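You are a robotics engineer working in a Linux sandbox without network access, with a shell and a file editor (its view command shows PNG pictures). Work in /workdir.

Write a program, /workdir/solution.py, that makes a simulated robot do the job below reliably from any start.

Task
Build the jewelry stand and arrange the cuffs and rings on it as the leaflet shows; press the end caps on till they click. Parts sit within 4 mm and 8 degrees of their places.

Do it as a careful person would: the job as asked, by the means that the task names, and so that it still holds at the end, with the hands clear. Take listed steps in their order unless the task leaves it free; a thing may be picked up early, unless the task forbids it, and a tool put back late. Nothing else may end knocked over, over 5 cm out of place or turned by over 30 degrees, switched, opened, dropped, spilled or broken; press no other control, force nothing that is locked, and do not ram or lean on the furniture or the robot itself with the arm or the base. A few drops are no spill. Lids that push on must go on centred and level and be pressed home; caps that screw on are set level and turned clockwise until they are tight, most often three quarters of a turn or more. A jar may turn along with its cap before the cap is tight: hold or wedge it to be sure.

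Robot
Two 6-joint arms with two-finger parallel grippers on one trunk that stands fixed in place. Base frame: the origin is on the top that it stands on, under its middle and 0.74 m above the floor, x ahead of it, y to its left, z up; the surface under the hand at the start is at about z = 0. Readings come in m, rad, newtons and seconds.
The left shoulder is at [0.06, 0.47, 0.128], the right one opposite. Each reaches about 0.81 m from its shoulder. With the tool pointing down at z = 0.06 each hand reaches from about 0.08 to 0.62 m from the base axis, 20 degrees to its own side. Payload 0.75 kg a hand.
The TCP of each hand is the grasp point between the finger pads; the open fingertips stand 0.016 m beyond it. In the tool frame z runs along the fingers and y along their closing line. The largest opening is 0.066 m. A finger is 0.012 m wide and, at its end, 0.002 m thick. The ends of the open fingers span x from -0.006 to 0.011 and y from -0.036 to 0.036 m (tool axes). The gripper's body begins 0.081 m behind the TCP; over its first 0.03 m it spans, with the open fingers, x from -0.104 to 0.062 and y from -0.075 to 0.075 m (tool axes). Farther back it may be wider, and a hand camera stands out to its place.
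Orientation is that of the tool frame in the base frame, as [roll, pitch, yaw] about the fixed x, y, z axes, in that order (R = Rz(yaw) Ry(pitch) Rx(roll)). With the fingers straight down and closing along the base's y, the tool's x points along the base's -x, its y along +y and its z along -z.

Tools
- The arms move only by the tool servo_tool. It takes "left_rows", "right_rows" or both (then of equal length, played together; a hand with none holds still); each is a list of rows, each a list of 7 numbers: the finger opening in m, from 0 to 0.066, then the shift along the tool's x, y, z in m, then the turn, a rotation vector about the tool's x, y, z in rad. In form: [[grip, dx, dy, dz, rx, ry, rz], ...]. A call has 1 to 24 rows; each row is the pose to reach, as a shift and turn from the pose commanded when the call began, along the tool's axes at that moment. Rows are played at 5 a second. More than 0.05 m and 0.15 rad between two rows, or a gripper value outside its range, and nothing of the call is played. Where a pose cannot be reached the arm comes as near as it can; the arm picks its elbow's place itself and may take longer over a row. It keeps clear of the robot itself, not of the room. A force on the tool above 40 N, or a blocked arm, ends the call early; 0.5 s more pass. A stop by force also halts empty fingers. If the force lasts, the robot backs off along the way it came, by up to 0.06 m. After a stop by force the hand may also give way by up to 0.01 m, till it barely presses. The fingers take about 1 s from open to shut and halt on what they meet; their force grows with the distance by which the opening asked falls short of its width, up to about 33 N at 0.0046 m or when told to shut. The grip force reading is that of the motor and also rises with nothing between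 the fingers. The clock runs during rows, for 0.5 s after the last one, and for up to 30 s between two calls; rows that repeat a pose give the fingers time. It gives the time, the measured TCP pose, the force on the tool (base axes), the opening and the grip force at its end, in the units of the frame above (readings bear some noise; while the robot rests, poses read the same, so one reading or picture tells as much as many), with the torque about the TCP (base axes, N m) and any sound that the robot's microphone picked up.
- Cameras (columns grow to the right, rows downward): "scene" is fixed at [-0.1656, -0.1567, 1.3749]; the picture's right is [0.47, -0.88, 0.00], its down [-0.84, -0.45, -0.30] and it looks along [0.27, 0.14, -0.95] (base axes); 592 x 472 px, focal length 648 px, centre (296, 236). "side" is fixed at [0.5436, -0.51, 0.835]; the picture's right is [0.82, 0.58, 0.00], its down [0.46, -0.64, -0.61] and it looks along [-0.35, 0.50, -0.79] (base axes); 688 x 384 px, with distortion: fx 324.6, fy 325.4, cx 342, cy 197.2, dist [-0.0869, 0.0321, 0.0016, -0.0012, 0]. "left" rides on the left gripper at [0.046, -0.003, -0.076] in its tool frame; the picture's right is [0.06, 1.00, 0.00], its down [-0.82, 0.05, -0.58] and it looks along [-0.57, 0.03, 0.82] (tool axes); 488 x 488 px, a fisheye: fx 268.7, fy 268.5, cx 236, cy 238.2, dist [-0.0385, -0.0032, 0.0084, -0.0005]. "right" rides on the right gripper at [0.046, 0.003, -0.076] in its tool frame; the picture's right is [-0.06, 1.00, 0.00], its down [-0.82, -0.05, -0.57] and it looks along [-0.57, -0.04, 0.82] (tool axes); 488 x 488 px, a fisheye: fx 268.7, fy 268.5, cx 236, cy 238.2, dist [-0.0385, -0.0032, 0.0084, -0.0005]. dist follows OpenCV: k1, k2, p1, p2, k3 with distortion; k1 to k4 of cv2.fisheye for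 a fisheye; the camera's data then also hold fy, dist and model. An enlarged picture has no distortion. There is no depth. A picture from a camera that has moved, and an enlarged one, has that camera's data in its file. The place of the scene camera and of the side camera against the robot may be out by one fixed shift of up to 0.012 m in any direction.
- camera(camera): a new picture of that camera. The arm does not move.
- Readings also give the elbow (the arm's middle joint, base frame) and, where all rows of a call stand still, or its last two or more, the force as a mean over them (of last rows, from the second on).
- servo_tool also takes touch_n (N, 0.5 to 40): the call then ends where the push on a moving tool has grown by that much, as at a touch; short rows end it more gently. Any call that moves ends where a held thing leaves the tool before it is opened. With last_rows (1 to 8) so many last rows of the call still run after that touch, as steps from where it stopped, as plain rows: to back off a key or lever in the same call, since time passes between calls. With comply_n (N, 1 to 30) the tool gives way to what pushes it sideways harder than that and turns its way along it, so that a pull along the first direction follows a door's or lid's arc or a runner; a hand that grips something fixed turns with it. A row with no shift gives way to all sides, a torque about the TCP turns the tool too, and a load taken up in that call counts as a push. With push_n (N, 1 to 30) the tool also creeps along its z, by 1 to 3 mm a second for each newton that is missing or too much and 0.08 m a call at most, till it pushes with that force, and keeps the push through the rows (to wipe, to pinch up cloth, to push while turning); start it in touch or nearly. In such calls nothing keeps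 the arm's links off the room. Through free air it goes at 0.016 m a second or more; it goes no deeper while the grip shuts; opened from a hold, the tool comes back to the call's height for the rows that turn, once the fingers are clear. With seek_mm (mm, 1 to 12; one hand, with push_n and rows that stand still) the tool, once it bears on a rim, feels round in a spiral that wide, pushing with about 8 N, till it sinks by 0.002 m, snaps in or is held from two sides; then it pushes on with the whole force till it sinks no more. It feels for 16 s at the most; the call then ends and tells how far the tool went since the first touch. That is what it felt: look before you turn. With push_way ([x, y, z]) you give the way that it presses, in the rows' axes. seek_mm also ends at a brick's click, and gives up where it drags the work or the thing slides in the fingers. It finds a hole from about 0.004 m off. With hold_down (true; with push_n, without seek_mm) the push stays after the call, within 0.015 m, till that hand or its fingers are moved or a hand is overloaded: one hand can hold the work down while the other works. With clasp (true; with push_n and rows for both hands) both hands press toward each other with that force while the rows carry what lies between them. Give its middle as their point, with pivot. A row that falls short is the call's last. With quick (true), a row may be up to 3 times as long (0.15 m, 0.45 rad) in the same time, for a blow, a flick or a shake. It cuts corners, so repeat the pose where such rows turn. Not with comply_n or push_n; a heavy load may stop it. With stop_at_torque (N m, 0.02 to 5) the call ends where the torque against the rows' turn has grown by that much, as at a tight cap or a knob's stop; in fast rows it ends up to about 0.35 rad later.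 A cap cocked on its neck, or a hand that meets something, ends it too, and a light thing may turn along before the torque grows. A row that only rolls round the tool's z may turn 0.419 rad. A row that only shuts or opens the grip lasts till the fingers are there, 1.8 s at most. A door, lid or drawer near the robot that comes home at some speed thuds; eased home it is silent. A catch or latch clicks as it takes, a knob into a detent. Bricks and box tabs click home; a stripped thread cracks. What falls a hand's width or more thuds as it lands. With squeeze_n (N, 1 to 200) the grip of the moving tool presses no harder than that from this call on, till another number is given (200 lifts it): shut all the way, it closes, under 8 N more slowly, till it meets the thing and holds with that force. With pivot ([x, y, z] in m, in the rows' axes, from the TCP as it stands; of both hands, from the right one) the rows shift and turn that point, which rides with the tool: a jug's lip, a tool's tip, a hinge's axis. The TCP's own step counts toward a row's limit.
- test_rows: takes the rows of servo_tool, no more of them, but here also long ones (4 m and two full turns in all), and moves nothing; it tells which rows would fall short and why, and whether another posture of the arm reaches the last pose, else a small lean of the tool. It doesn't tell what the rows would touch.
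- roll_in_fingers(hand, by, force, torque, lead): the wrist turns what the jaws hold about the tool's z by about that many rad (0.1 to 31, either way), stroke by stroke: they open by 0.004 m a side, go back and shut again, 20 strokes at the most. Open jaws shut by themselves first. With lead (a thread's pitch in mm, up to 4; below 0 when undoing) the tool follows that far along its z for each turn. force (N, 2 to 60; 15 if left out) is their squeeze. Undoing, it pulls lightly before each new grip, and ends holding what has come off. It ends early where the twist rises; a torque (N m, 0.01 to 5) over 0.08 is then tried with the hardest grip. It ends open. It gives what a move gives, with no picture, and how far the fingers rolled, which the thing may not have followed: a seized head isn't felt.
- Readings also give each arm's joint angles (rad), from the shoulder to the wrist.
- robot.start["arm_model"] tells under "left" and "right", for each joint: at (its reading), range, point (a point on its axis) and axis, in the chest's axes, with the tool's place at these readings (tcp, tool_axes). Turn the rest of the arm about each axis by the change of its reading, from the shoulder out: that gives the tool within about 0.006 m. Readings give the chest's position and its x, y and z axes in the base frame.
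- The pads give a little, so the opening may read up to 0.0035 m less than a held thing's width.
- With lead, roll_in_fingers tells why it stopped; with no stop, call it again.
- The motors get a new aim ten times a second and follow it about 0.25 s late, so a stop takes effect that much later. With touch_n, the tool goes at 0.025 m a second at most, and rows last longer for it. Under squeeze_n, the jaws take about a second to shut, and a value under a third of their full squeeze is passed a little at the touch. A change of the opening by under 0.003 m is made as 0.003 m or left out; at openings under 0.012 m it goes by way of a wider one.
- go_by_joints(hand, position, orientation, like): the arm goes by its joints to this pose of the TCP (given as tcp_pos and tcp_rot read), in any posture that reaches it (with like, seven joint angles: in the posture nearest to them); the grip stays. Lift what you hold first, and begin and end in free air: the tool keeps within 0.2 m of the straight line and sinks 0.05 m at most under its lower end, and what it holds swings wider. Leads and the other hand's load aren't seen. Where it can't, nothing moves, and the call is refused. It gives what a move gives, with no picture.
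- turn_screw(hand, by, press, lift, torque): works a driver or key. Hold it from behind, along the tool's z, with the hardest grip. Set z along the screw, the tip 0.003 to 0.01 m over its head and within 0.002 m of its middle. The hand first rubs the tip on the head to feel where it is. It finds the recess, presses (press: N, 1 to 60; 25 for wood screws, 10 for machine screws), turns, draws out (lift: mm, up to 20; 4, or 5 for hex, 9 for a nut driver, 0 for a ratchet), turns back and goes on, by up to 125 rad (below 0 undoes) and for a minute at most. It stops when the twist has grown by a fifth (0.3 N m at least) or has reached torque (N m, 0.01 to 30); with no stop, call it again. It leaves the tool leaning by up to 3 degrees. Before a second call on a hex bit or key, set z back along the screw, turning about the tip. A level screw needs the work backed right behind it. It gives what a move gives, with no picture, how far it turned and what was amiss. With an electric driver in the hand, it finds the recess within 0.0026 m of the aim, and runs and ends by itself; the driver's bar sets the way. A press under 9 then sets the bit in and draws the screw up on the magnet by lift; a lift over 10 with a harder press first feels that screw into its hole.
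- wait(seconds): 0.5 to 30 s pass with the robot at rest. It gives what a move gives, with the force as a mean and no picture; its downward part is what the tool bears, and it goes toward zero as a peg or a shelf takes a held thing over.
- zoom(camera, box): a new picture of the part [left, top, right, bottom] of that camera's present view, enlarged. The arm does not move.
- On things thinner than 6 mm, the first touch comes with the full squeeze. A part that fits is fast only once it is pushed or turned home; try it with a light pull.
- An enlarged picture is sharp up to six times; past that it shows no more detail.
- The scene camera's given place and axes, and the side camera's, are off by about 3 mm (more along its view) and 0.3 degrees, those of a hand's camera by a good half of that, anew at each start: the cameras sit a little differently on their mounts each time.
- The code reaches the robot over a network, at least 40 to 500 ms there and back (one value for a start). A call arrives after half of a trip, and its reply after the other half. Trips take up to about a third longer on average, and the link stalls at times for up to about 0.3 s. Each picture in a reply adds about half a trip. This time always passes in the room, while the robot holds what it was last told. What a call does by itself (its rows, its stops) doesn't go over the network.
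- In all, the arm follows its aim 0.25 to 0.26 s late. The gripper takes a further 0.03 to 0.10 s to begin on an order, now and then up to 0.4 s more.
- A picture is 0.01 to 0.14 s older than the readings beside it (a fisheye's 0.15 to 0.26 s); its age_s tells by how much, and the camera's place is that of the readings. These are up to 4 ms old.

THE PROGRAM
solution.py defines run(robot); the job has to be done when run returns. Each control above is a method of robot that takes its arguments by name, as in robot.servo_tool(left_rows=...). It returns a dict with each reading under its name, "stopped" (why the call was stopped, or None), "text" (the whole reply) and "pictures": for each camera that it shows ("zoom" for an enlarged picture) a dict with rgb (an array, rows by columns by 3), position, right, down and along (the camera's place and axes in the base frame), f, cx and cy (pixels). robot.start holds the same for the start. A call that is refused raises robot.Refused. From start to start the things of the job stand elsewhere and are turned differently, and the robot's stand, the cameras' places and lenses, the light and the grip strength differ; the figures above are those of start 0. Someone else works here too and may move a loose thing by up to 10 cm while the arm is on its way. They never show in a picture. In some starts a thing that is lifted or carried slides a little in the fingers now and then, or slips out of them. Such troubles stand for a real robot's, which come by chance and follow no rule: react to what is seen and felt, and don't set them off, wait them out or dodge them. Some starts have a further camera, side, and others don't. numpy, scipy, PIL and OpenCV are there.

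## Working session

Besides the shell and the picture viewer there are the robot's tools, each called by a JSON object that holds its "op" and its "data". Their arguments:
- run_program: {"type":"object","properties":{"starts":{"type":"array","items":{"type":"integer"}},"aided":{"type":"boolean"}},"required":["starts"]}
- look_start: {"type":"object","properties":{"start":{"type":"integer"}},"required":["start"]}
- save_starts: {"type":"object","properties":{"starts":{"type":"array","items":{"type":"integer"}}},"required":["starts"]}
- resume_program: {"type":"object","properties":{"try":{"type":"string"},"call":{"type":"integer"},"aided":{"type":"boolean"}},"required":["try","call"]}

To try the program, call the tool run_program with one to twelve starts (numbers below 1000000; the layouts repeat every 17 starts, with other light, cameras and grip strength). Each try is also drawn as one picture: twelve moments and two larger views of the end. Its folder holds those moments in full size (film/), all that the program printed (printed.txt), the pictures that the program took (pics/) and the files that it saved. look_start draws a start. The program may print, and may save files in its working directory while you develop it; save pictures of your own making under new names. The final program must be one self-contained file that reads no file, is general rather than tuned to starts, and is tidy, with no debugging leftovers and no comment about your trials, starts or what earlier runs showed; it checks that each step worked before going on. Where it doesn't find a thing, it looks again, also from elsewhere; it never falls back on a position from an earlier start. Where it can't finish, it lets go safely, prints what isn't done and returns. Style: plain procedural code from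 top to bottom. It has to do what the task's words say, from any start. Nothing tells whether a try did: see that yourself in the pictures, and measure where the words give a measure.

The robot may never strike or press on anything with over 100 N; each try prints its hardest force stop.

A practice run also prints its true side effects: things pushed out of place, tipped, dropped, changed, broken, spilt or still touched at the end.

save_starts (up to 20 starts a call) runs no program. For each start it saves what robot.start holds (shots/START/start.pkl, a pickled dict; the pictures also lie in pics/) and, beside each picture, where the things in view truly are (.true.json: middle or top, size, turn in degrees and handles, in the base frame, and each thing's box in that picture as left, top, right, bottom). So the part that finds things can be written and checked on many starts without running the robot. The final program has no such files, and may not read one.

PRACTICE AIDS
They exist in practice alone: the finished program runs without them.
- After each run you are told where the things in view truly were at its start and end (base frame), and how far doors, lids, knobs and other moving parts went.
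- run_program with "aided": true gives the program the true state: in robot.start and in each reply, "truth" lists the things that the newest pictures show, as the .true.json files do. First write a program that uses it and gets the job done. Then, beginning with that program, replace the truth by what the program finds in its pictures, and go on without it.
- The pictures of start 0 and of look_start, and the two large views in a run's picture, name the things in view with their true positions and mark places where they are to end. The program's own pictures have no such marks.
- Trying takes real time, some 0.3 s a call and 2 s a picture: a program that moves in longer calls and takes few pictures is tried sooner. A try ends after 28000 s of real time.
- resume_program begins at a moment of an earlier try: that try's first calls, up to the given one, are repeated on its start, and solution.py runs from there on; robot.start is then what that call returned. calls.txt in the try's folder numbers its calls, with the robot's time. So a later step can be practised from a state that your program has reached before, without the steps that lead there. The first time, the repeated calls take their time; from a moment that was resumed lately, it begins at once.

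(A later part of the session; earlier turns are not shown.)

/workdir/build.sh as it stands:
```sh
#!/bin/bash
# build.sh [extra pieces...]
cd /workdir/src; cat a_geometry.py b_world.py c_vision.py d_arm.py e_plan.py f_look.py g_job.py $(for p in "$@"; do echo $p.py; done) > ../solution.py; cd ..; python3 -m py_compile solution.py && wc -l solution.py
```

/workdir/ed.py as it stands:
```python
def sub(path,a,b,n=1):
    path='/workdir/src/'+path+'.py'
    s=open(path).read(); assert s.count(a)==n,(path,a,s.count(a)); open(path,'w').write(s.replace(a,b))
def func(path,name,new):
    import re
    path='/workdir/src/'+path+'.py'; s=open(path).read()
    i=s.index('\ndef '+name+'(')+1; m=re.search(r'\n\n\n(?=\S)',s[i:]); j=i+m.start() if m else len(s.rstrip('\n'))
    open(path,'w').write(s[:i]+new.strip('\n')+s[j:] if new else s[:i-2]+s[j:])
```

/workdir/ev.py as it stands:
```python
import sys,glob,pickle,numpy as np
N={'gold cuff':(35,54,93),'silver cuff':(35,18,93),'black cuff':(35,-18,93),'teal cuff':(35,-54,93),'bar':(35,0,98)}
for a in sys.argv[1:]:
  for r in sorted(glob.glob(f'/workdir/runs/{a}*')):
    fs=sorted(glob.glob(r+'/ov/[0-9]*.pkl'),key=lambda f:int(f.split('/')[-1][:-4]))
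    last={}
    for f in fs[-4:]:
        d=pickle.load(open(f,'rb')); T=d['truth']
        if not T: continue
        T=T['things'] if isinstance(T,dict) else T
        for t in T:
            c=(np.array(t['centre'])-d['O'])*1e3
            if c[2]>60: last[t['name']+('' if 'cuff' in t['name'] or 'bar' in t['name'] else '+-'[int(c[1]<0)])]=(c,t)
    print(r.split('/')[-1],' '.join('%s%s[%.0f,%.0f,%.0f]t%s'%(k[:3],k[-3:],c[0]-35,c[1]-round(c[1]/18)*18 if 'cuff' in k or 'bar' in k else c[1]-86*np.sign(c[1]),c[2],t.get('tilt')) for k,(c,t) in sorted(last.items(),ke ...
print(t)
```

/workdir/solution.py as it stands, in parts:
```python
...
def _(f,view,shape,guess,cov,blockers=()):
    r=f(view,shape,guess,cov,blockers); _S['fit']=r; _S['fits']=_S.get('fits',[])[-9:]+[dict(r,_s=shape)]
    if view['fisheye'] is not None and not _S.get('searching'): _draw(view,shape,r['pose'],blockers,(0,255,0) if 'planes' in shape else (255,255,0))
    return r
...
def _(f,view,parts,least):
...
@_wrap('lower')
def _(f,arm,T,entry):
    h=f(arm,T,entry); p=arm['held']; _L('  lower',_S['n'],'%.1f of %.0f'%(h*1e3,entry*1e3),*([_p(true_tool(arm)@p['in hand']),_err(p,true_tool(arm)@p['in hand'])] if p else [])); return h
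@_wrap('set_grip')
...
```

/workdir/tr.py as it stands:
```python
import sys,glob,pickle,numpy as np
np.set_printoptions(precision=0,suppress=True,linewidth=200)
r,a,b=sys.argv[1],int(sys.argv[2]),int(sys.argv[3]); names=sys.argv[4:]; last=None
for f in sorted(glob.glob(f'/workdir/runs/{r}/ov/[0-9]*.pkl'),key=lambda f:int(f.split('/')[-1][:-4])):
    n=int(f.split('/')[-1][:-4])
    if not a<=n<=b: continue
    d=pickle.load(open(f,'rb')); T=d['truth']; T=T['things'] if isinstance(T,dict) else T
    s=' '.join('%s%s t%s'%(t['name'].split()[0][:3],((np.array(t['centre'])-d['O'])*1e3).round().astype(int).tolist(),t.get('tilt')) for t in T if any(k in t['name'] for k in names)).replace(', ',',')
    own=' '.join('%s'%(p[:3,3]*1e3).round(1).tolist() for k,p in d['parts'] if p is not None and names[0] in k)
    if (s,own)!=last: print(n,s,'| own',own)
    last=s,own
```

{"op": "run_program", "data": {"starts": [1035,1036,1022,1025], "aided": true}}

```text
start 1035: the program ran to its end; ended at 185 s after 86 calls; force stops 0; side effects: jewelry post0 is still touched; picture: runs/027_start1035/film.png
truly, at the start (base frame, m): walnut upright middle [0.398, 0.313, 0.064], turned 170.0 degrees; walnut upright middle [0.333, 0.3, 0.064], turned 166.0 degrees; velvet bar middle [0.059, 0.139, 0.016], turned 97.0 degrees; gold cuff middle [0.21, -0.256, 0.033], turned -120.0 degrees; silver cuff middle [0.267, -0.318, 0.028], turned 173.0 degrees; black cuff middle [0.159, -0.021, 0.024], turned 86.0 degrees; teal cuff middle [0.394, -0.341, 0.028], turned -40.0 degrees; ring cone middle [0.45, -0.12, 0.047], turned -90.0 degrees; ring cone middle [0.45, -0.175, 0.047], turned -90.0 degrees; gold ring middle [0.46, -0.26, 0.014], turned 7.0 degrees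; red ring middle [0.331, -0.125, 0.014], turned -167.0 degrees; silver ring middle [0.24, -0.122, 0.014], turned -166.0 degrees; green ring middle [0.447, -0.21, 0.014], turned 16.0 degrees; pink earring dish middle [0.246, 0.013, 0.022], turned 93.0 degrees; brass end cap middle [0.243, -0.052, 0.016], turned -71.0 degrees; brass end cap middle [0.257, 0.38, 0.016], turned 168.0 degrees
truly, at the end (base frame, m): walnut upright middle [0.41, -0.026, 0.088], turned 90.0 degrees; walnut upright middle [0.333, 0.3, 0.064], turned 166.0 degrees; velvet bar middle [0.059, 0.139, 0.016], turned 97.0 degrees; gold cuff middle [0.21, -0.256, 0.033], turned -120.0 degrees; silver cuff middle [0.267, -0.318, 0.028], turned 173.0 degrees; black cuff middle [0.159, -0.021, 0.024], turned 86.0 degrees; teal cuff middle [0.394, -0.341, 0.028], turned -40.0 degrees; ring cone middle [0.45, -0.12, 0.047], turned -90.0 degrees; ring cone middle [0.45, -0.175, 0.047], turned -90.0 degrees; gold ring middle [0.46, -0.26, 0.014], turned 7.0 degrees; red ring middle [0.331, -0.125, 0.014], turned -167.0 degrees; silver ring middle [0.24, -0.122, 0.014], turned -166.0 degrees; green ring middle [0.447, -0.21, 0.014], turned 16.0 degrees; pink earring dish middle [0.246, 0.013, 0.022], turned 93.0 degrees; brass end cap middle [0.243, -0.052, 0.016], turned -70.0 degrees; brass end cap middle [0.257, 0.38, 0.016], turned 168.0 degrees
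CRASH TypeError('_() takes 4 positional arguments but 5 were given')

start 1036: the program ran to its end; ended at 189 s after 86 calls; force stops 0; side effects: jewelry post0 is still touched; picture: runs/027_start1036/film.png
truly, at the start (base frame, m): walnut upright middle [0.289, 0.284, 0.064], turned 162.0 degrees; walnut upright middle [0.439, 0.141, 0.035], turned -168.0 degrees; velvet bar middle [0.363, 0.318, 0.025], turned -93.0 degrees; gold cuff middle [0.181, -0.166, 0.028], turned 120.0 degrees; silver cuff middle [0.427, -0.34, 0.033], turned 54.0 degrees; black cuff middle [0.22, -0.367, 0.033], turned -162.0 degrees; teal cuff middle [0.287, -0.308, 0.033], turned -2.0 degrees; ring cone middle [0.45, -0.22, 0.047], turned -90.0 degrees; ring cone middle [0.45, -0.275, 0.047], turned -90.0 degrees; gold ring middle [0.219, -0.304, 0.014], turned 162.0 degrees; red ring middle [0.412, -0.287, 0.014], turned 87.0 degrees; silver ring middle [0.349, -0.436, 0.01], turned 67.0 degrees; green ring middle [0.283, -0.207, 0.014], turned -73.0 degrees; pink earring dish middle [0.159, -0.285, 0.013], turned -81.0 degrees; brass end cap middle [0.148, 0.033, 0.007], turned 61.0 degrees; brass end cap middle [0.176, 0.175, 0.013], turned 48.0 degrees
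truly, at the end (base frame, m): walnut upright middle [0.411, -0.126, 0.088], turned -90.0 degrees; walnut upright middle [0.439, 0.141, 0.035], turned -167.0 degrees; velvet bar middle [0.363, 0.318, 0.025], turned -93.0 degrees; gold cuff middle [0.181, -0.166, 0.028], turned 120.0 degrees; silver cuff middle [0.427, -0.34, 0.033], turned 54.0 degrees; black cuff middle [0.22, -0.367, 0.033], turned -162.0 degrees; teal cuff middle [0.287, -0.308, 0.033], turned -2.0 degrees; ring cone middle [0.45, -0.22, 0.047], turned -90.0 degrees; ring cone middle [0.45, -0.275, 0.047], turned -90.0 degrees; gold ring middle [0.219, -0.304, 0.014], turned 162.0 degrees; red ring middle [0.412, -0.287, 0.014], turned 87.0 degrees; silver ring middle [0.349, -0.436, 0.01], turned 67.0 degrees; green ring middle [0.283, -0.207, 0.014], turned -73.0 degrees; pink earring dish middle [0.159, -0.285, 0.013], turned -81.0 degrees; brass end cap middle [0.148, 0.033, 0.007], turned 61.0 degrees; brass end cap middle [0.176, 0.175, 0.013], turned 48.0 degrees
CRASH TypeError('_() takes 4 positional arguments but 5 were given')

start 1022: the program ran to its end; ended at 220 s after 100 calls; force stops 0; side effects: jewelry post0 is still touched; picture: runs/027_start1022/film.png
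truly, at the start (base frame, m): walnut upright middle [0.275, 0.137, 0.064], turned -175.0 degrees; walnut upright middle [0.13, 0.296, 0.018], turned 81.0 degrees; velvet bar middle [0.385, 0.366, 0.025], turned 155.0 degrees; gold cuff middle [0.309, -0.203, 0.033], turned -24.0 degrees; silver cuff middle [0.156, 0.04, 0.024], turned -154.0 degrees; black cuff middle [0.461, -0.285, 0.033], turned -171.0 degrees; teal cuff middle [0.204, -0.237, 0.033], turned -178.0 degrees; ring cone middle [0.45, -0.17, 0.047], turned -90.0 degrees; ring cone middle [0.45, -0.225, 0.047], turned -90.0 degrees; gold ring middle [0.175, -0.395, 0.005], turned 69.0 degrees; red ring middle [0.099, -0.194, 0.005], turned -3.0 degrees; silver ring middle [0.172, -0.072, 0.005], turned 14.0 degrees; green ring middle [0.417, -0.222, 0.014], turned -85.0 degrees; pink earring dish middle [0.254, -0.081, 0.022], turned 86.0 degrees; brass end cap middle [0.375, 0.16, 0.016], turned 3.0 degrees; brass end cap middle [0.254, 0.335, 0.016], turned -17.0 degrees
truly, at the end (base frame, m): walnut upright middle [0.41, -0.076, 0.088], turned 90.0 degrees; walnut upright middle [0.13, 0.296, 0.018], turned 81.0 degrees; velvet bar middle [0.385, 0.366, 0.025], turned 155.0 degrees; gold cuff middle [0.309, -0.203, 0.033], turned -24.0 degrees; silver cuff middle [0.156, 0.04, 0.024], turned -154.0 degrees; black cuff middle [0.461, -0.285, 0.033], turned -171.0 degrees; teal cuff middle [0.204, -0.237, 0.033], turned -178.0 degrees; ring cone middle [0.45, -0.17, 0.047], turned -90.0 degrees; ring cone middle [0.45, -0.225, 0.047], turned -90.0 degrees; gold ring middle [0.175, -0.395, 0.005], turned 69.0 degrees; red ring middle [0.099, -0.194, 0.005], turned -3.0 degrees; silver ring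 middle [0.172, -0.072, 0.005], turned 14.0 degrees; green ring middle [0.417, -0.222, 0.014], turned -85.0 degrees; pink earring dish middle [0.254, -0.081, 0.022], turned 86.0 degrees; brass end cap middle [0.375, 0.16, 0.016], turned 3.0 degrees; brass end cap middle [0.254, 0.335, 0.016], turned -17.0 degrees
CRASH TypeError('_() takes 4 positional arguments but 5 were given')

start 1025: the program ran to its end; ended at 196 s after 96 calls; force stops 0; side effects: jewelry post1 is still touched; picture: runs/027_start1025/film.png
truly, at the start (base frame, m): walnut upright middle [0.122, 0.046, 0.008], turned -13.0 degrees; walnut upright middle [0.293, 0.215, 0.064], turned -56.0 degrees; velvet bar middle [0.252, 0.278, 0.025], turned -7.0 degrees; gold cuff middle [0.227, 0.037, 0.033], turned -9.0 degrees; silver cuff middle [0.222, -0.339, 0.028], turned -131.0 degrees; black cuff middle [0.459, -0.228, 0.033], turned 118.0 degrees; teal cuff middle [0.338, -0.309, 0.033], turned -66.0 degrees; ring cone middle [0.45, -0.12, 0.047], turned -90.0 degrees; ring cone middle [0.45, -0.175, 0.047], turned -90.0 degrees; gold ring middle [0.189, -0.259, 0.014], turned 12.0 degrees; red ring middle [0.3, -0.192, 0.014], turned 62.0 degrees; silver ring middle [0.134, 0.005, 0.005], turned -175.0 degrees; green ring middle [0.395, -0.158, 0.014], turned 162.0 degrees; pink earring dish middle [0.201, -0.182, 0.022], turned 24.0 degrees; brass end cap middle [0.214, -0.041, 0.016], turned -69.0 degrees; brass end cap middle [0.199, 0.367, 0.016], turned 51.0 degrees
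truly, at the end (base frame, m): walnut upright middle [0.122, 0.046, 0.008], turned -13.0 degrees; walnut upright middle [0.41, -0.025, 0.089], turned -90.0 degrees; velvet bar middle [0.251, 0.273, 0.025], turned -7.0 degrees; gold cuff middle [0.227, 0.037, 0.033], turned -9.0 degrees; silver cuff middle [0.222, -0.339, 0.028], turned -131.0 degrees; black cuff middle [0.459, -0.228, 0.033], turned 118.0 degrees; teal cuff middle [0.338, -0.309, 0.033], turned -66.0 degrees; ring cone middle [0.45, -0.12, 0.047], turned -90.0 degrees; ring cone middle [0.45, -0.175, 0.047], turned -90.0 degrees; gold ring middle [0.189, -0.259, 0.014], turned 12.0 degrees; red ring middle [0.3, -0.192, 0.014], turned 62.0 degrees; silver ring middle [0.134, 0.005, 0.005], turned -175.0 degrees; green ring middle [0.395, -0.158, 0.014], turned 162.0 degrees; pink earring dish middle [0.201, -0.182, 0.022], turned 24.0 degrees; brass end cap middle [0.214, -0.041, 0.016], turned -69.0 degrees; brass end cap middle [0.199, 0.367, 0.016], turned 51.0 degrees
CRASH TypeError('_() takes 4 positional arguments but 5 were given')
```

```bash
cd /workdir; python3 st.py 027 | cut -c1-900; python3 ev.py 027 | head -4; grep -h " roll " runs/027*/log.txt | sed -E 's/ +/ /g; s/err\[[^]]*\]//; s/, /,/g' | cut -c1-130
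```

```text
027_start1022 uprR@69: 
   CRASH TypeError('_() takes 4 positional arguments but 5 were given')
   220 END calls 100 cpu 29 real 181
027_start1025 uprL@68: 
   CRASH TypeError('_() takes 4 positional arguments but 5 were given')
   195 END calls 96 cpu 36 real 177
027_start1035 uprL@64: 
   CRASH TypeError('_() takes 4 positional arguments but 5 were given')
   184 END calls 86 cpu 49 real 180
027_start1036 uprL@65: 
   CRASH TypeError('_() takes 4 positional arguments but 5 were given')
   189 END calls 86 cpu 57 real 196
027_start1022 walht+[-135,41,64]t0 walht-[2,0,91]t1
027_start1025 walht+[-117,69,64]t0 walht-[-3,3,85]t1
027_start1035 walht+[-77,154,64]t0 walht-[-0,0,88]t0
027_start1036 walht+[-121,238,64]t0 walht-[-1,1,90]t0
```

```bash
cd /workdir && python3 - <<'EOF'
from ed import *
sub('z_debug','''def _(f,arm,T,entry):
    h=f(arm,T,entry);''','''def _(f,arm,T,entry,*a):
    h=f(arm,T,entry,*a);''')
EOF
./build.sh z_debug && echo "_TEST='roll'" >> solution.py; python3 tr.py 027_start1025 0 100 bar | cut -c1-60
```

```text
2069 solution.py
28 vel[-123,218,25] t0 | own [-123.2, 218.3, 25.0]
83 vel[-124,213,25] t19 | own [-123.2, 218.3, 25.0]
```

{"op": "run_program", "data": {"starts": [1035,1036,1022,1025], "aided": true}}

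```text
start 1035: the program ran to its end; ended at 1765 s after 1011 calls; force stops 0; side effects: none; picture: runs/028_start1035/film.png
truly, at the start (base frame, m): walnut upright middle [0.398, 0.313, 0.064], turned 170.0 degrees; walnut upright middle [0.333, 0.3, 0.064], turned 166.0 degrees; velvet bar middle [0.059, 0.139, 0.016], turned 97.0 degrees; gold cuff middle [0.21, -0.256, 0.033], turned -120.0 degrees; silver cuff middle [0.267, -0.318, 0.028], turned 173.0 degrees; black cuff middle [0.159, -0.021, 0.024], turned 86.0 degrees; teal cuff middle [0.394, -0.341, 0.028], turned -40.0 degrees; ring cone middle [0.45, -0.12, 0.047], turned -90.0 degrees; ring cone middle [0.45, -0.175, 0.047], turned -90.0 degrees; gold ring middle [0.46, -0.26, 0.014], turned 7.0 degrees; red ring middle [0.331, -0.125, 0.014], turned -167.0 degrees; silver ring middle [0.24, -0.122, 0.014], turned -166.0 degrees; green ring middle [0.447, -0.21, 0.014], turned 16.0 degrees; pink earring dish middle [0.246, 0.013, 0.022], turned 93.0 degrees; brass end cap middle [0.243, -0.052, 0.016], turned -71.0 degrees; brass end cap middle [0.257, 0.38, 0.016], turned 168.0 degrees
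truly, at the end (base frame, m): walnut upright middle [0.411, -0.026, 0.071], turned 90.0 degrees; walnut upright middle [0.41, 0.146, 0.071], turned 90.0 degrees; velvet bar middle [0.41, 0.061, 0.098], turned -90.0 degrees; gold cuff middle [0.412, 0.114, 0.093], turned 90.0 degrees; silver cuff middle [0.412, 0.078, 0.093], turned 90.0 degrees; black cuff middle [0.413, 0.043, 0.093], turned 90.0 degrees; teal cuff middle [0.412, 0.007, 0.093], turned -93.0 degrees; ring cone middle [0.333, -0.02, 0.049], turned -102.0 degrees; ring cone middle [0.333, 0.035, 0.049], turned -152.0 degrees; gold ring middle [0.332, 0.035, 0.034], turned -113.0 degrees; red ring middle [0.332, 0.035, 0.043], turned 87.0 degrees; silver ring middle [0.333, -0.021, 0.034], turned -162.0 degrees; green ring middle [0.334, -0.02, 0.043], turned -118.0 degrees; pink earring dish middle [0.34, 0.119, 0.029], turned 78.0 degrees; brass end cap middle [0.411, -0.026, 0.123], turned -90.0 degrees; brass end cap middle [0.41, 0.146, 0.123], turned -90.0 degrees
Done: both caps clicked, and all parts are in their places.

start 1036: the program ran to its end; ended at 2124 s after 1239 calls; force stops 0; side effects: none; picture: runs/028_start1036/film.png
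truly, at the start (base frame, m): walnut upright middle [0.289, 0.284, 0.064], turned 162.0 degrees; walnut upright middle [0.439, 0.141, 0.035], turned -168.0 degrees; velvet bar middle [0.363, 0.318, 0.025], turned -93.0 degrees; gold cuff middle [0.181, -0.166, 0.028], turned 120.0 degrees; silver cuff middle [0.427, -0.34, 0.033], turned 54.0 degrees; black cuff middle [0.22, -0.367, 0.033], turned -162.0 degrees; teal cuff middle [0.287, -0.308, 0.033], turned -2.0 degrees; ring cone middle [0.45, -0.22, 0.047], turned -90.0 degrees; ring cone middle [0.45, -0.275, 0.047], turned -90.0 degrees; gold ring middle [0.219, -0.304, 0.014], turned 162.0 degrees; red ring middle [0.412, -0.287, 0.014], turned 87.0 degrees; silver ring middle [0.349, -0.436, 0.01], turned 67.0 degrees; green ring middle [0.283, -0.207, 0.014], turned -73.0 degrees; pink earring dish middle [0.159, -0.285, 0.013], turned -81.0 degrees; brass end cap middle [0.148, 0.033, 0.007], turned 61.0 degrees; brass end cap middle [0.176, 0.175, 0.013], turned 48.0 degrees
truly, at the end (base frame, m): walnut upright middle [0.41, -0.126, 0.071], turned -90.0 degrees; walnut upright middle [0.41, 0.046, 0.071], turned 89.0 degrees; velvet bar middle [0.409, -0.04, 0.098], turned 90.0 degrees; gold cuff middle [0.412, 0.014, 0.093], turned -90.0 degrees; silver cuff middle [0.41, -0.022, 0.093], turned -90.0 degrees; black cuff middle [0.412, -0.059, 0.093], turned 90.0 degrees; teal cuff middle [0.408, -0.096, 0.093], turned -89.0 degrees; ring cone middle [0.333, -0.12, 0.049], turned -100.0 degrees; ring cone middle [0.333, -0.065, 0.049], turned -150.0 degrees; gold ring middle [0.333, -0.065, 0.034], turned 162.0 degrees; red ring middle [0.333, -0.065, 0.043], turned 87.0 degrees; silver ring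 middle [0.335, -0.12, 0.034], turned 145.0 degrees; green ring middle [0.334, -0.12, 0.043], turned -45.0 degrees; pink earring dish middle [0.339, 0.021, 0.029], turned 85.0 degrees; brass end cap middle [0.41, -0.126, 0.123], turned 90.0 degrees; brass end cap middle [0.41, 0.046, 0.123], turned 88.0 degrees
solution.py:1897: UserWarning: Gimbal lock detected. Setting third angle to zero since it is not possible to uniquely determine all angles.
  f=globals()[name]; globals()[name]=lambda *a,**k:w(f,*a,**k)
Done: both caps clicked, and all parts are in their places.

start 1022: the program ran to its end; ended at 1626 s after 898 calls; force stops 0; side effects: none; picture: runs/028_start1022/film.png
truly, at the start (base frame, m): walnut upright middle [0.275, 0.137, 0.064], turned -175.0 degrees; walnut upright middle [0.13, 0.296, 0.018], turned 81.0 degrees; velvet bar middle [0.385, 0.366, 0.025], turned 155.0 degrees; gold cuff middle [0.309, -0.203, 0.033], turned -24.0 degrees; silver cuff middle [0.156, 0.04, 0.024], turned -154.0 degrees; black cuff middle [0.461, -0.285, 0.033], turned -171.0 degrees; teal cuff middle [0.204, -0.237, 0.033], turned -178.0 degrees; ring cone middle [0.45, -0.17, 0.047], turned -90.0 degrees; ring cone middle [0.45, -0.225, 0.047], turned -90.0 degrees; gold ring middle [0.175, -0.395, 0.005], turned 69.0 degrees; red ring middle [0.099, -0.194, 0.005], turned -3.0 degrees; silver ring middle [0.172, -0.072, 0.005], turned 14.0 degrees; green ring middle [0.417, -0.222, 0.014], turned -85.0 degrees; pink earring dish middle [0.254, -0.081, 0.022], turned 86.0 degrees; brass end cap middle [0.375, 0.16, 0.016], turned 3.0 degrees; brass end cap middle [0.254, 0.335, 0.016], turned -17.0 degrees
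truly, at the end (base frame, m): walnut upright middle [0.41, -0.076, 0.071], turned 90.0 degrees; walnut upright middle [0.41, 0.096, 0.071], turned -90.0 degrees; velvet bar middle [0.41, 0.011, 0.098], turned -90.0 degrees; gold cuff middle [0.412, 0.065, 0.093], turned 90.0 degrees; silver cuff middle [0.412, 0.028, 0.093], turned -90.0 degrees; black cuff middle [0.411, -0.008, 0.093], turned -90.0 degrees; teal cuff middle [0.412, -0.045, 0.093], turned 89.0 degrees; ring cone middle [0.333, -0.07, 0.049], turned -105.0 degrees; ring cone middle [0.333, -0.015, 0.049], turned -138.0 degrees; gold ring middle [0.334, -0.015, 0.034], turned -145.0 degrees; red ring middle [0.332, -0.014, 0.043], turned -122.0 degrees; silver ring middle [0.334, -0.069, 0.034], turned -33.0 degrees; green ring middle [0.333, -0.071, 0.043], turned -129.0 degrees; pink earring dish middle [0.339, 0.069, 0.029], turned 116.0 degrees; brass end cap middle [0.41, 0.096, 0.123], turned 90.0 degrees; brass end cap middle [0.41, -0.076, 0.123], turned 90.0 degrees
Done: both caps clicked, and all parts are in their places.

start 1025: the program ran to its end; ended at 3167 s after 1475 calls; force stops 0; side effects: none; picture: runs/028_start1025/film.png
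truly, at the start (base frame, m): walnut upright middle [0.122, 0.046, 0.008], turned -13.0 degrees; walnut upright middle [0.293, 0.215, 0.064], turned -56.0 degrees; velvet bar middle [0.252, 0.278, 0.025], turned -7.0 degrees; gold cuff middle [0.227, 0.037, 0.033], turned -9.0 degrees; silver cuff middle [0.222, -0.339, 0.028], turned -131.0 degrees; black cuff middle [0.459, -0.228, 0.033], turned 118.0 degrees; teal cuff middle [0.338, -0.309, 0.033], turned -66.0 degrees; ring cone middle [0.45, -0.12, 0.047], turned -90.0 degrees; ring cone middle [0.45, -0.175, 0.047], turned -90.0 degrees; gold ring middle [0.189, -0.259, 0.014], turned 12.0 degrees; red ring middle [0.3, -0.192, 0.014], turned 62.0 degrees; silver ring middle [0.134, 0.005, 0.005], turned -175.0 degrees; green ring middle [0.395, -0.158, 0.014], turned 162.0 degrees; pink earring dish middle [0.201, -0.182, 0.022], turned 24.0 degrees; brass end cap middle [0.214, -0.041, 0.016], turned -69.0 degrees; brass end cap middle [0.199, 0.367, 0.016], turned 51.0 degrees
truly, at the end (base frame, m): walnut upright middle [0.41, 0.146, 0.071], turned -90.0 degrees; walnut upright middle [0.41, -0.026, 0.071], turned -91.0 degrees; velvet bar middle [0.409, 0.061, 0.098], turned 90.0 degrees; gold cuff middle [0.407, 0.116, 0.086], turned -90.0 degrees; silver cuff middle [0.403, 0.074, 0.053], turned 91.0 degrees; black cuff middle [0.409, 0.041, 0.089], turned 90.0 degrees; teal cuff middle [0.409, 0.006, 0.091], turned 90.0 degrees; ring cone middle [0.333, -0.02, 0.049], turned -108.0 degrees; ring cone middle [0.333, 0.035, 0.049], turned -167.0 degrees; gold ring middle [0.333, 0.034, 0.034], turned 148.0 degrees; red ring middle [0.333, 0.034, 0.043], turned -103.0 degrees; silver ring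 middle [0.333, -0.019, 0.034], turned -53.0 degrees; green ring middle [0.333, -0.021, 0.043], turned -81.0 degrees; pink earring dish middle [0.338, 0.119, 0.029], turned 101.0 degrees; brass end cap middle [0.41, -0.026, 0.123], turned -91.0 degrees; brass end cap middle [0.41, 0.146, 0.123], turned 90.0 degrees
solution.py:1897: UserWarning: Gimbal lock detected. Setting third angle to zero since it is not possible to uniquely determine all angles.
  f=globals()[name]; globals()[name]=lambda *a,**k:w(f,*a,**k)
Setback: the walnut upright isn't where it was
Setback: no way to take the silver ring
Setback: the fingers missed the gold cuff
Setback: the fingers missed the silver cuff
Setback: no silver cuff is in sight
Setback: no silver cuff is in sight
Setback: no silver cuff is in sight
Setback: no silver cuff is in sight
Setback: no silver cuff is in sight
Setback: the silver cuff isn't where it was
Setback: no silver cuff is in sight
Not done: silver cuff, black cuff, teal cuff
```

```bash
cd /workdir; python3 st.py 028 | cut -c1-900; python3 ev.py 028 | head -4; grep -h " roll " runs/028*/log.txt | sed -E 's/ +/ /g; s/err\[[^]]*\]//; s/, /,/g' | cut -c1-130
```

```text
028_start1022 uprR@69:12,11,-1 uprL*@130:-0 LOST@135 LOST@138 uprL@164:0 barL@200:-0 LOST@207 capL@243:-0 press@277:1,PT19 capL@308:1 press@350:1,PT20 cufR@379:8 cufL@434:5 cufR@480:4 cufR@542:4 conR@593:-1 conR@630:-2 rinR@661:1 LOST@665 LOST@668 rinR@704:-0 rinR@748:-2 LOST@751 LOST@754 rinR@789:0 disL@830:-0 1626 END calls 898 cpu 102 real 1394
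028_start1025 uprL@68:1 uprR*@98: 
   SETBACK 104 the walnut upright isn't where it was
   s124 uprL*@124:-0 LOST@131 uprR@165:1 barL@204:-1 capR@261:9,1 press@315:1,PT14 capL@344:0 press@379:1,PT14 cufL@405:4 cufR@446:44,7 cufR@513:13,48,2 cufR@588:5 conR@634:0 conR@675:-1 rinR@717:-0 rinR@766:2,LOOSE 
   SETBACK 805 no way to take the silver ring
   s825 rinR@825:-0 rinR@879:2 disL@922:-0 
   inspect gold cuff False 0.72/0.67/7 0.73/0.60/6 0.74/0.63/4 0.72/0.58/5 0.51/0.41/7 0.59/0.55/6 0.62/0.34/6 0.67/0.63/6 [2.6 0.2 0.1] err[ 1. 0.2 -0.3] tilt 40/44
   
   inspect silver cuff False 0.52/0.34/8 0.62/0.37/6 0.64/0.46/5 0.68/0.61/6 0.42/0.34/7 0.56/0.52/6 0.69/0.46/5 0.52/0.44/6 [3. 1.2 0.8] err[-0.3 0.2 -0.4] tilt 35/43
   
   inspect black cuff False 0.65/0.56/8 0.70/0.62/7 0.71/0.64/6 0.60/0.58/6 0.70/0.67/8 0.55/0.53/6 0.67/0.66/5 0.58/0.50/6 [ 0.1 -1.1 0.2] err[-0.7 1. 0.3] tilt 27/22
   
   inspect teal cuff False 0.65/0.62/7 0.68/0.64/6 0.71/0.62/6 0.67/0.58/6 0.78/0.65/4 0.74/0.68/5 0.71/0.54/5 0.70/0.63/5 [ 0.2 -0.2 0.7] err[-1.1 -0.2 -0.1] tilt 19/14
   STR-@1002:LOOSE STR-@1029: 
   SETBACK 1045 the fingers missed the gold cuff
   s1065 STR-@1065: 
   SETBACK 1077 the fingers missed the silver cuff
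   s1097 none:silvercuff LOST@1117 s1117 none:silvercuff LOST@1137 s1137 none:silvercuff 
   SETBACK 1138 no silver cuff is in sight
   s1155 none:silvercuff LOST@1177 s1177 none:silvercuff LOST@1197 s1197 none:silvercuff 
   SETBACK 1198 no silver cuff is in sight
   s1215 none:silvercuff LOST@1257 s1257 none:silvercuff 
   SETBACK 1258 no silver cuff is in sight
   s1275 none:silvercuff LOST@1315 s1315 none:silvercuff 
   SETBACK 1316 no silver cuff is in sight
   s1333 none:silvercuff LOST@1375 s1375 none:silvercuff 
   SETBACK 1376 no silver cuff is in sight
   s1393 none:silvercuff cufL@1406: LOST@1410 
   SETBACK 1410 the silver cuff isn't where it was
   s1430 none:silvercuff LOST@1470 s1470 none:silvercuff 
   SETBACK 1471 no silver cuff is in sight
   3167 END calls 1475 cpu 741 real 2871
028_start1035 uprL@64:-0 uprL@104:-1 barL@139:-0 LOST@142 LOST@145 capR@179:1 press@210:1,PT18 capL@240:0 press@273:1,PT15 cufR*@298:-0 cufL@328:3 cufR*@365:-0 cufL@395:5 cufL@441:6 cufR@487:5 conR@531:0 conR@567:-1 rinR@605:-0 rinR@656:13,13,14,-3 rinR@741:-0 LOST@748 rinR@788:-1 disL@830:-0 
   inspect black cuff False 0.75/0.71/8 0.74/0.66/7 0.72/0.68/6 0.69/0.65/6 0.75/0.72/8 0.60/0.56/6 0.77/0.74/5 0.60/0.54/6 [1.8 0.7 0.3] err[-0.7 0.7 -0.2] tilt 7/3
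   STR-@898: 
   inspect black cuff False 0.77/0.74/7 0.71/0.61/7 0.73/0.69/6 0.68/0.65/6 0.80/0.78/8 0.61/0.57/6 0.78/0.74/5 0.64/0.59/6 [2.6 1. 0.6] err[0.1 0. 0. ] tilt 7/3
   STR-@952: 1764 END calls 1011 cpu 137 real 1549
028_start1036 uprL@65:-0 uprL*@103:-0 uprL@136:11,12,-0 barL@190:4,-0 capR@238:0 press@276:0,PT16 capL@302:10,1 press@344:1,PT19 cufR@371:6 cufR@414:47,5 cufR@469:4 cufR@514:4 conR@561:0 conR@597:-0 rinR@634:-0 rinR@675:-4 rinR@718:-0 rinR@764:-0 disR@805:0 
   inspect gold cuff False 0.75/0.73/4 0.73/0.67/6 0.74/0.62/5 0.75/0.68/6 0.65/0.63/7 0.67/0.62/7 0.71/0.69/6 0.72/0.69/6 [ 0.8 -1.2 0. ] err[-0.2 -1.2 -0.6] tilt 15/13
   
   inspect silver cuff False 0.64/0.61/8 0.64/0.61/7 0.64/0.53/6 0.69/0.62/6 0.56/0.51/8 0.59/0.55/7 0.71/0.67/6 0.68/0.63/6 [0.5 0.7 0.3] err[ 0.4 0.6 -0.3] tilt 15/14
   
   inspect black cuff False 0.70/0.65/8 0.63/0.56/7 0.69/0.59/6 0.59/0.53/6 0.69/0.61/8 0.74/0.62/7 0.68/0.66/5 0.64/0.60/6 [0.3 0.1 0.2] err[ 0.3 0.1 -0.5] tilt 15/15
   
   inspect teal cuff False 0.69/0.63/7 0.66/0.58/6 0.66/0.54/6 0.70/0.64/6 0.68/0.57/6 0.72/0.68/6 0.83/0.63/3 0.74/0.67/5 [0.1 0.9 0.2] err[-0.7 0.9 -0.3] tilt 11/8
   STR-@884: STR-@907: STR-@942: STR-@972: 
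   inspect gold cuff False 0.74/0.71/5 0.71/0.64/6 0.78/0.59/5 0.77/0.72/5 0.67/0.63/7 0.66/0.59/6 0.72/0.70/6 0.74/0.71/6 [-1.3 -0.3 0. ] err[ 0.1 0.7 -0.5] tilt 9/7
   
   inspect silver cuff False 0.65/0.61/8 0.70/0.63/7 0.67/0.56/6 0.66/0.57/6 0.57/0.49/8 0.62/0.58/6 0.71/0.66/6 0.69/0.59/6 [-1.7 0.6 0.4] err[-0.8 0.5 -0.3] tilt 17/10
   
   inspect black cuff False 0.72/0.63/7 0.61/0.54/7 0.68/0.57/6 0.61/0.55/6 0.70/0.60/8 0.74/0.62/6 0.71/0.67/5 0.65/0.62/6 [-1.1 -0.9 0.3] err[ 0.1 1.1 -0.3] tilt 11/9
   STR-@1032: STR-@1059: STR-@1089: 
   inspect silver cuff False 0.67/0.64/8 0.70/0.63/7 0.63/0.45/6 0.69/0.57/6 0.56/0.49/8 0.58/0.51/7 0.70/0.66/6 0.69/0.60/6 [-1.4 0.2 0.4] err[-0.2 0.2 -0.2] tilt 11/10
   
   inspect black cuff False 0.74/0.69/7 0.75/0.65/5 0.65/0.60/6 0.62/0.59/6 0.71/0.68/8 0.75/0.64/7 0.70/0.68/5 0.66/0.63/6 [ 1. -0.6 0. ] err[ 0.5 0.4 -0.5] tilt 7/4
   STR-@1153: STR-@1179: 2124 END calls 1239 cpu 154 real 1776
028_start1022 braap+[-0,0,123]t0 walht+[-0,0,71]t0 braap-[-0,0,123]t0 walht-[-0,0,71]t0 goluff[2,1,93]t3 blauff[1,-0,93]t3 teauff[2,-1,93]t6 siluff[2,0,93]t3 velbar[-0,1,98]t15
028_start1025 braap+[-0,0,123]t0 walht+[-0,0,71]t0 braap-[-0,0,123]t0 walht-[-0,0,71]t0 goluff[-3,2,86]t132 blauff[-1,-1,89]t97 teauff[-1,0,91]t66 velbar[-1,1,98]t114
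028_start1035 braap+[-0,0,123]t0 walht+[-0,0,71]t0 braap-[1,0,123]t0 walht-[1,0,71]t0 goluff[2,0,93]t3 blauff[3,1,93]t2 teauff[2,1,93]t3 siluff[2,0,93]t3 velbar[-0,1,98]t76
028_start1036 braap+[-0,0,123]t0 walht+[-0,0,71]t0 braap-[-0,0,123]t0 walht-[-0,0,71]t0 goluff[2,0,93]t1 blauff[2,-1,93]t1 teauff[-2,-2,93]t4 siluff[-0,0,93]t4 velbar[-1,0,98]t15
1626 roll teal cuff 5 +3  tilt 3/6 [-6,-4,-3,-2,-1,-1,-2,-1,-1,-1,-5,-9,-13,-18,-23,-28,-34]
1626 roll black cuff 6 -5  tilt 5/3 [-16,-11,-8,-6,-5,-3,-1,0,-4,-8,-12,-18,-26,-36,-43,-53,-62]
1626 roll silver cuff 6 -5  tilt 5/3 [-19,-15,-12,-9,-6,-3,-2,0,-2,-5,-8,-12,-17,-25,-32,-39,-46]
1626 roll gold cuff 5 -5  tilt 5/3 [-7,-6,-5,-3,-2,-1,0,0,-3,-6,-10,-15,-18,-23,-30,-36,-43]
1710 roll teal cuff 6 -19  tilt 19/14 [-2,-1,0,0,0,-2,-4,-7,-10,-12,-16,-19,-22,-27,-32,-38,-45]
1710 roll black cuff 6 -27  tilt 27/22 [-8,-3,0,0,-3,-6,-9,-12,-15,-18,-24,-32,-38,-45,-52,-61,-69]
1710 roll silver cuff 6 -35  tilt 35/43 [0,0,-1,-3,-4,-4,-6,-8,-9,-10,-11,-11,-10,-10,-12,-14,-19]
1710 roll gold cuff 3 -40  tilt 40/44 [0,-1,-3,-4,-6,-7,-9,-11,-15,-20,-25,-29,-33,-37,-40,-44,-50]
1552 roll teal cuff 6 -5  tilt 5/3 [-3,-2,-1,-1,-1,-1,0,0,-3,-6,-9,-13,-17,-21,-27,-32,-39]
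1552 roll black cuff 6 -7  tilt 7/3 [-12,-7,-4,-3,-2,-1,0,0,-4,-7,-13,-20,-27,-35,-44,-54,-64]
1552 roll silver cuff 6 -3  tilt 3/3 [-12,-10,-8,-6,-4,-3,-2,0,-2,-5,-6,-8,-8,-9,-12,-14,-17]
1552 roll gold cuff 6 -3  tilt 3/3 [-9,-8,-8,-7,-6,-5,-2,0,-2,-9,-16,-25,-32,-38,-43,-48,-52]
1656 roll teal cuff 6 -5  tilt 5/3 [-5,-4,-3,-2,-2,-2,-1,0,-3,-6,-10,-13,-18,-22,-28,-34,-41]
1656 roll black cuff 6 -7  tilt 7/3 [-14,-9,-6,-4,-2,-1,0,0,-4,-8,-13,-20,-27,-35,-43,-53,-64]
1656 roll silver cuff 6 -5  tilt 5/3 [-10,-8,-6,-5,-3,-2,-1,0,-3,-7,-9,-10,-11,-12,-15,-18,-22]
1656 roll gold cuff 6 -3  tilt 3/3 [-12,-11,-10,-9,-8,-6,-3,0,-1,-7,-14,-22,-30,-35,-41,-46,-50]
1764 roll teal cuff 6 -5  tilt 5/3 [-6,-5,-4,-4,-3,-2,-1,0,-3,-6,-9,-13,-16,-21,-26,-32,-39]
1764 roll black cuff 6 -3  tilt 3/2 [-16,-11,-7,-5,-4,-3,-2,-1,-2,-6,-11,-17,-24,-32,-40,-50,-61]
1764 roll silver cuff 6 -3  tilt 3/3 [-11,-9,-7,-5,-3,-2,-1,0,-1,-3,-3,-4,-4,-5,-6,-8,-11]
1764 roll gold cuff 6 -3  tilt 3/3 [-8,-8,-7,-6,-6,-5,-2,0,-2,-9,-17,-26,-32,-38,-43,-47,-53]
1493 roll teal cuff 5 -11  tilt 11/8 [-9,-6,-4,-3,-2,-1,0,-2,-8,-15,-22,-28,-34,-40,-46,-52,-60]
1493 roll black cuff 6 -15  tilt 15/15 [-10,-7,-6,-4,-2,0,-4,-8,-14,-21,-27,-33,-40,-47,-55,-63,-72]
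1493 roll silver cuff 6 -15  tilt 15/14 [-7,-4,-1,0,0,0,-2,-5,-9,-12,-15,-19,-25,-32,-42,-53,-63]
1493 roll gold cuff 6 -15  tilt 15/13 [-8,-5,-3,-2,-1,0,-1,-4,-7,-12,-16,-20,-25,-32,-39,-47,-56]
1754 roll teal cuff 5 -5  tilt 5/4 [-8,-7,-7,-6,-6,-6,-3,0,-6,-13,-22,-31,-38,-46,-53,-60,-67]
1754 roll black cuff 6 -11  tilt 11/9 [-16,-12,-7,-4,-2,-1,-1,-4,-10,-14,-18,-22,-28,-33,-42,-52,-62]
1754 roll silver cuff 6 -17  tilt 17/10 [-8,-5,-2,0,0,0,-2,-4,-6,-9,-12,-15,-22,-30,-41,-53,-63]
1754 roll gold cuff 6 -9  tilt 9/7 [-9,-8,-5,-4,-2,-1,0,-1,-4,-7,-9,-12,-14,-18,-25,-32,-40]
1968 roll teal cuff 5 -5  tilt 5/4 [-13,-12,-11,-9,-9,-8,-4,0,-4,-10,-17,-23,-29,-35,-41,-47,-55]
1968 roll black cuff 6 -7  tilt 7/4 [-16,-12,-9,-6,-4,-2,0,0,-5,-11,-16,-22,-27,-34,-39,-46,-54]
1968 roll silver cuff 6 -11  tilt 11/10 [-6,-2,-1,-1,0,0,-1,-4,-6,-9,-13,-18,-24,-33,-43,-54,-64]
1968 roll gold cuff 5 -3  tilt 3/1 [-13,-9,-6,-4,-3,-2,-1,0,-1,-3,-6,-10,-14,-19,-26,-33,-43]
2124 roll teal cuff 5 -5  tilt 5/4 [-16,-15,-13,-13,-12,-10,-4,0,-5,-11,-17,-22,-29,-35,-43,-49,-57]
2124 roll black cuff 6 -5  tilt 5/1 [-15,-11,-8,-7,-6,-5,-2,0,-2,-6,-11,-16,-21,-25,-32,-39,-47]
2124 roll silver cuff 6 -5  tilt 5/4 [-10,-8,-6,-6,-5,-5,-2,0,-2,-5,-8,-12,-18,-26,-36,-47,-56]
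2124 roll gold cuff 5 -3  tilt 3/1 [-9,-7,-5,-4,-3,-1,-1,0,-1,-5,-9,-13,-17,-23,-30,-38,-47]
```

```bash
cd /workdir; cat > tb.sh <<'EOF'
python3 tr.py $1 $2 $3 bar cuff | sed 's/| own.*//' | sed -E 's/ (gol|sil|bla|tea)\[-?[0-9]+,-?[0-9]+,[0-9]{2}\]( t[0-9]+)/\2/g; s/ (gol|sil|bla|tea)\[(-?[0-9]+),-?[0-9]+,([0-9]{3})\]/ \1@\2,\3/g; s/vel\[([0-9]+),[^]]*\]/\1/' | awk '{k=$0; sub(/^[0-9]+ /,"",k); if(k!=l) printf "%s| ", $0; l=k}'; echo
EOF
chmod +x tb.sh; for s in 1035 1036 1025; do echo "== $s"; ./tb.sh 028_start$s 300 1100 | cut -c1-1500; done
```

```text
== 1035
303 35 t75 t0 t13 t0 t13 | 346 35 t75 gol@35,161 t0 t13 t0 t13 | 349 35 t75 gol@35,141 t0 t13 t0 t13 | 361 35 t75 t1 t13 t0 t13 | 365 35 t75 t4 t13 t0 t13 | 382 35 t75 t4 t1 t0 t13 | 385 35 t75 t4 t0 t0 t13 | 414 35 t75 t4 sil@34,165 t0 t0 t13 | 418 35 t75 t4 sil@35,141 t1 t0 t13 | 436 35 t75 t4 t0 t0 t13 | 441 35 t75 t4 t4 t0 t13 | 455 35 t75 t4 t4 bla@35,163 t0 t13 | 458 35 t75 t4 t4 bla@35,142 t1 t13 | 477 35 t75 t4 t4 t1 t13 | 487 35 t75 t3 t3 t3 t13 | 505 35 t75 t3 t3 t3 tea@32,159 t1 | 510 35 t75 t3 t3 t3 tea@35,143 t1 | 525 35 t75 t3 t3 t3 t0 | 531 35 t75 t3 t3 t3 t3 | 712 35 t76 t3 t3 t3 t3 | 741 35 t75 t3 t3 t3 t3 | 911 35 t75 t3 t3 t4 t3 | 918 35 t75 t3 t3 t3 t3 | 977 35 t76 t3 t3 t2 t3 | 
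== 1036
302 36 t15 t13 t0 t0 t0 | 344 35 t15 t13 t0 t0 t0 | 392 35 t15 gol@35,164 t0 t0 t0 t0 | 396 35 t15 gol@35,141 t1 t0 t0 t0 | 408 35 t15 t1 t0 t0 t0 | 414 35 t15 t4 t0 t0 t0 | 433 35 t15 t4 sil@32,164 t0 t0 t0 | 438 35 t15 t4 sil@35,143 t0 t0 t0 | 461 35 t15 t4 t0 t0 t0 | 469 35 t15 t4 t4 t0 t0 | 492 35 t15 t4 t4 bla@32,161 t1 t0 | 496 35 t15 t4 t4 bla@36,141 t1 t0 | 510 35 t15 t4 t4 t1 t0 | 514 35 t15 t3 t3 t2 t0 | 533 35 t15 t3 t3 t2 tea@34,162 t1 | 538 35 t15 t3 t3 t2 tea@36,143 t1 | 553 35 t15 t3 t3 t2 t0 | 561 35 t4 t7 t7 t9 t7 | 634 35 t4 t8 t8 t9 t8 | 670 35 t3 t8 t8 t9 t8 | 712 35 t2 t9 t9 t10 t8 | 718 35 t2 t9 t9 t11 t8 | 757 35 t1 t10 t10 t12 t8 | 764 35 t1 t11 t11 t12 t8 | 781 35 t0 t11 t11 t12 t8 | 797 35 t1 t12 t12 t13 t8 | 805 35 t2 t13 t13 t14 t8 | 846 35 t2 t13 t14 t15 t8 | 907 35 t3 t0 t14 t15 t8 | 931 35 t4 t0 t16 t17 t8 | 942 35 t4 t0 t3 t17 t8 | 965 34 t7 t0 t4 t17 t8 | 972 34 t15 t7 t9 t9 t16 | 989 34 t15 t7 t10 t9 t16 | 994 34 t16 t7 t10 t9 t4 | 1050 34 t16 t8 t11 t10 t5 | 1059 34 t16 t0 t10 t10 t4 | 1081 34 t15 t1 t9 t9 t4 | 1089 34 t16 t1 t10 t10 t4 | 
== 1025
315 35 t15 t0 t13 t0 t0 | 405 36 t15 t0 t13 t0 t0 | 422 36 t15 gol@37,162 t0 t13 t0 t0 | 426 36 t15 gol@35,143 t1 t13 t0 t0 | 439 36 t15 t1 t13 t0 t0 | 446 36 t15 t4 t13 t0 t0 | 465 36 t15 t4 sil@34,151 t13 t0 t0 | 473 36 t15 t4 sil@34,143 t13 t0 t0 | 502 36 t15 t19 t13 t0 t0 | 513 36 t16 t19 t9 t0 t0 | 532 36 t16 t19 t9 bla@34,160 t2 t0 | 540 36 t16 t19 t9 bla@36,143 t1 t0 | 577 36 t16 t19 t9 bla@37,100 t1 t0 | 588 36 t15 t19 t9 t4 t0 | 607 36 t15 t19 t9 t4 tea@37,161 t1 | 611 36 t15 t19 t9 t4 tea@36,142 t0 | 623 36 t15 t19 t9 t4 t0 | 634 35 t47 t43 t41 t20 t13 | 675 35 t47 t43 t42 t21 t13 | 717 35 t47 t43 t42 t21 t14 | 801 35 t48 t44 t42 t21 t14 | 869 35 t48 t44 t43 t21 t14 | 879 35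 t48 t44 t43 t22 t14 | 1018 35 t48 t45 t43 t22 t14 | 1029 35 t49 t75 t44 t22 t14 | 1069 35 t77 t103 t76 t50 t29 | 1100 34 t114 t132 t180 t97 t66 | 
```

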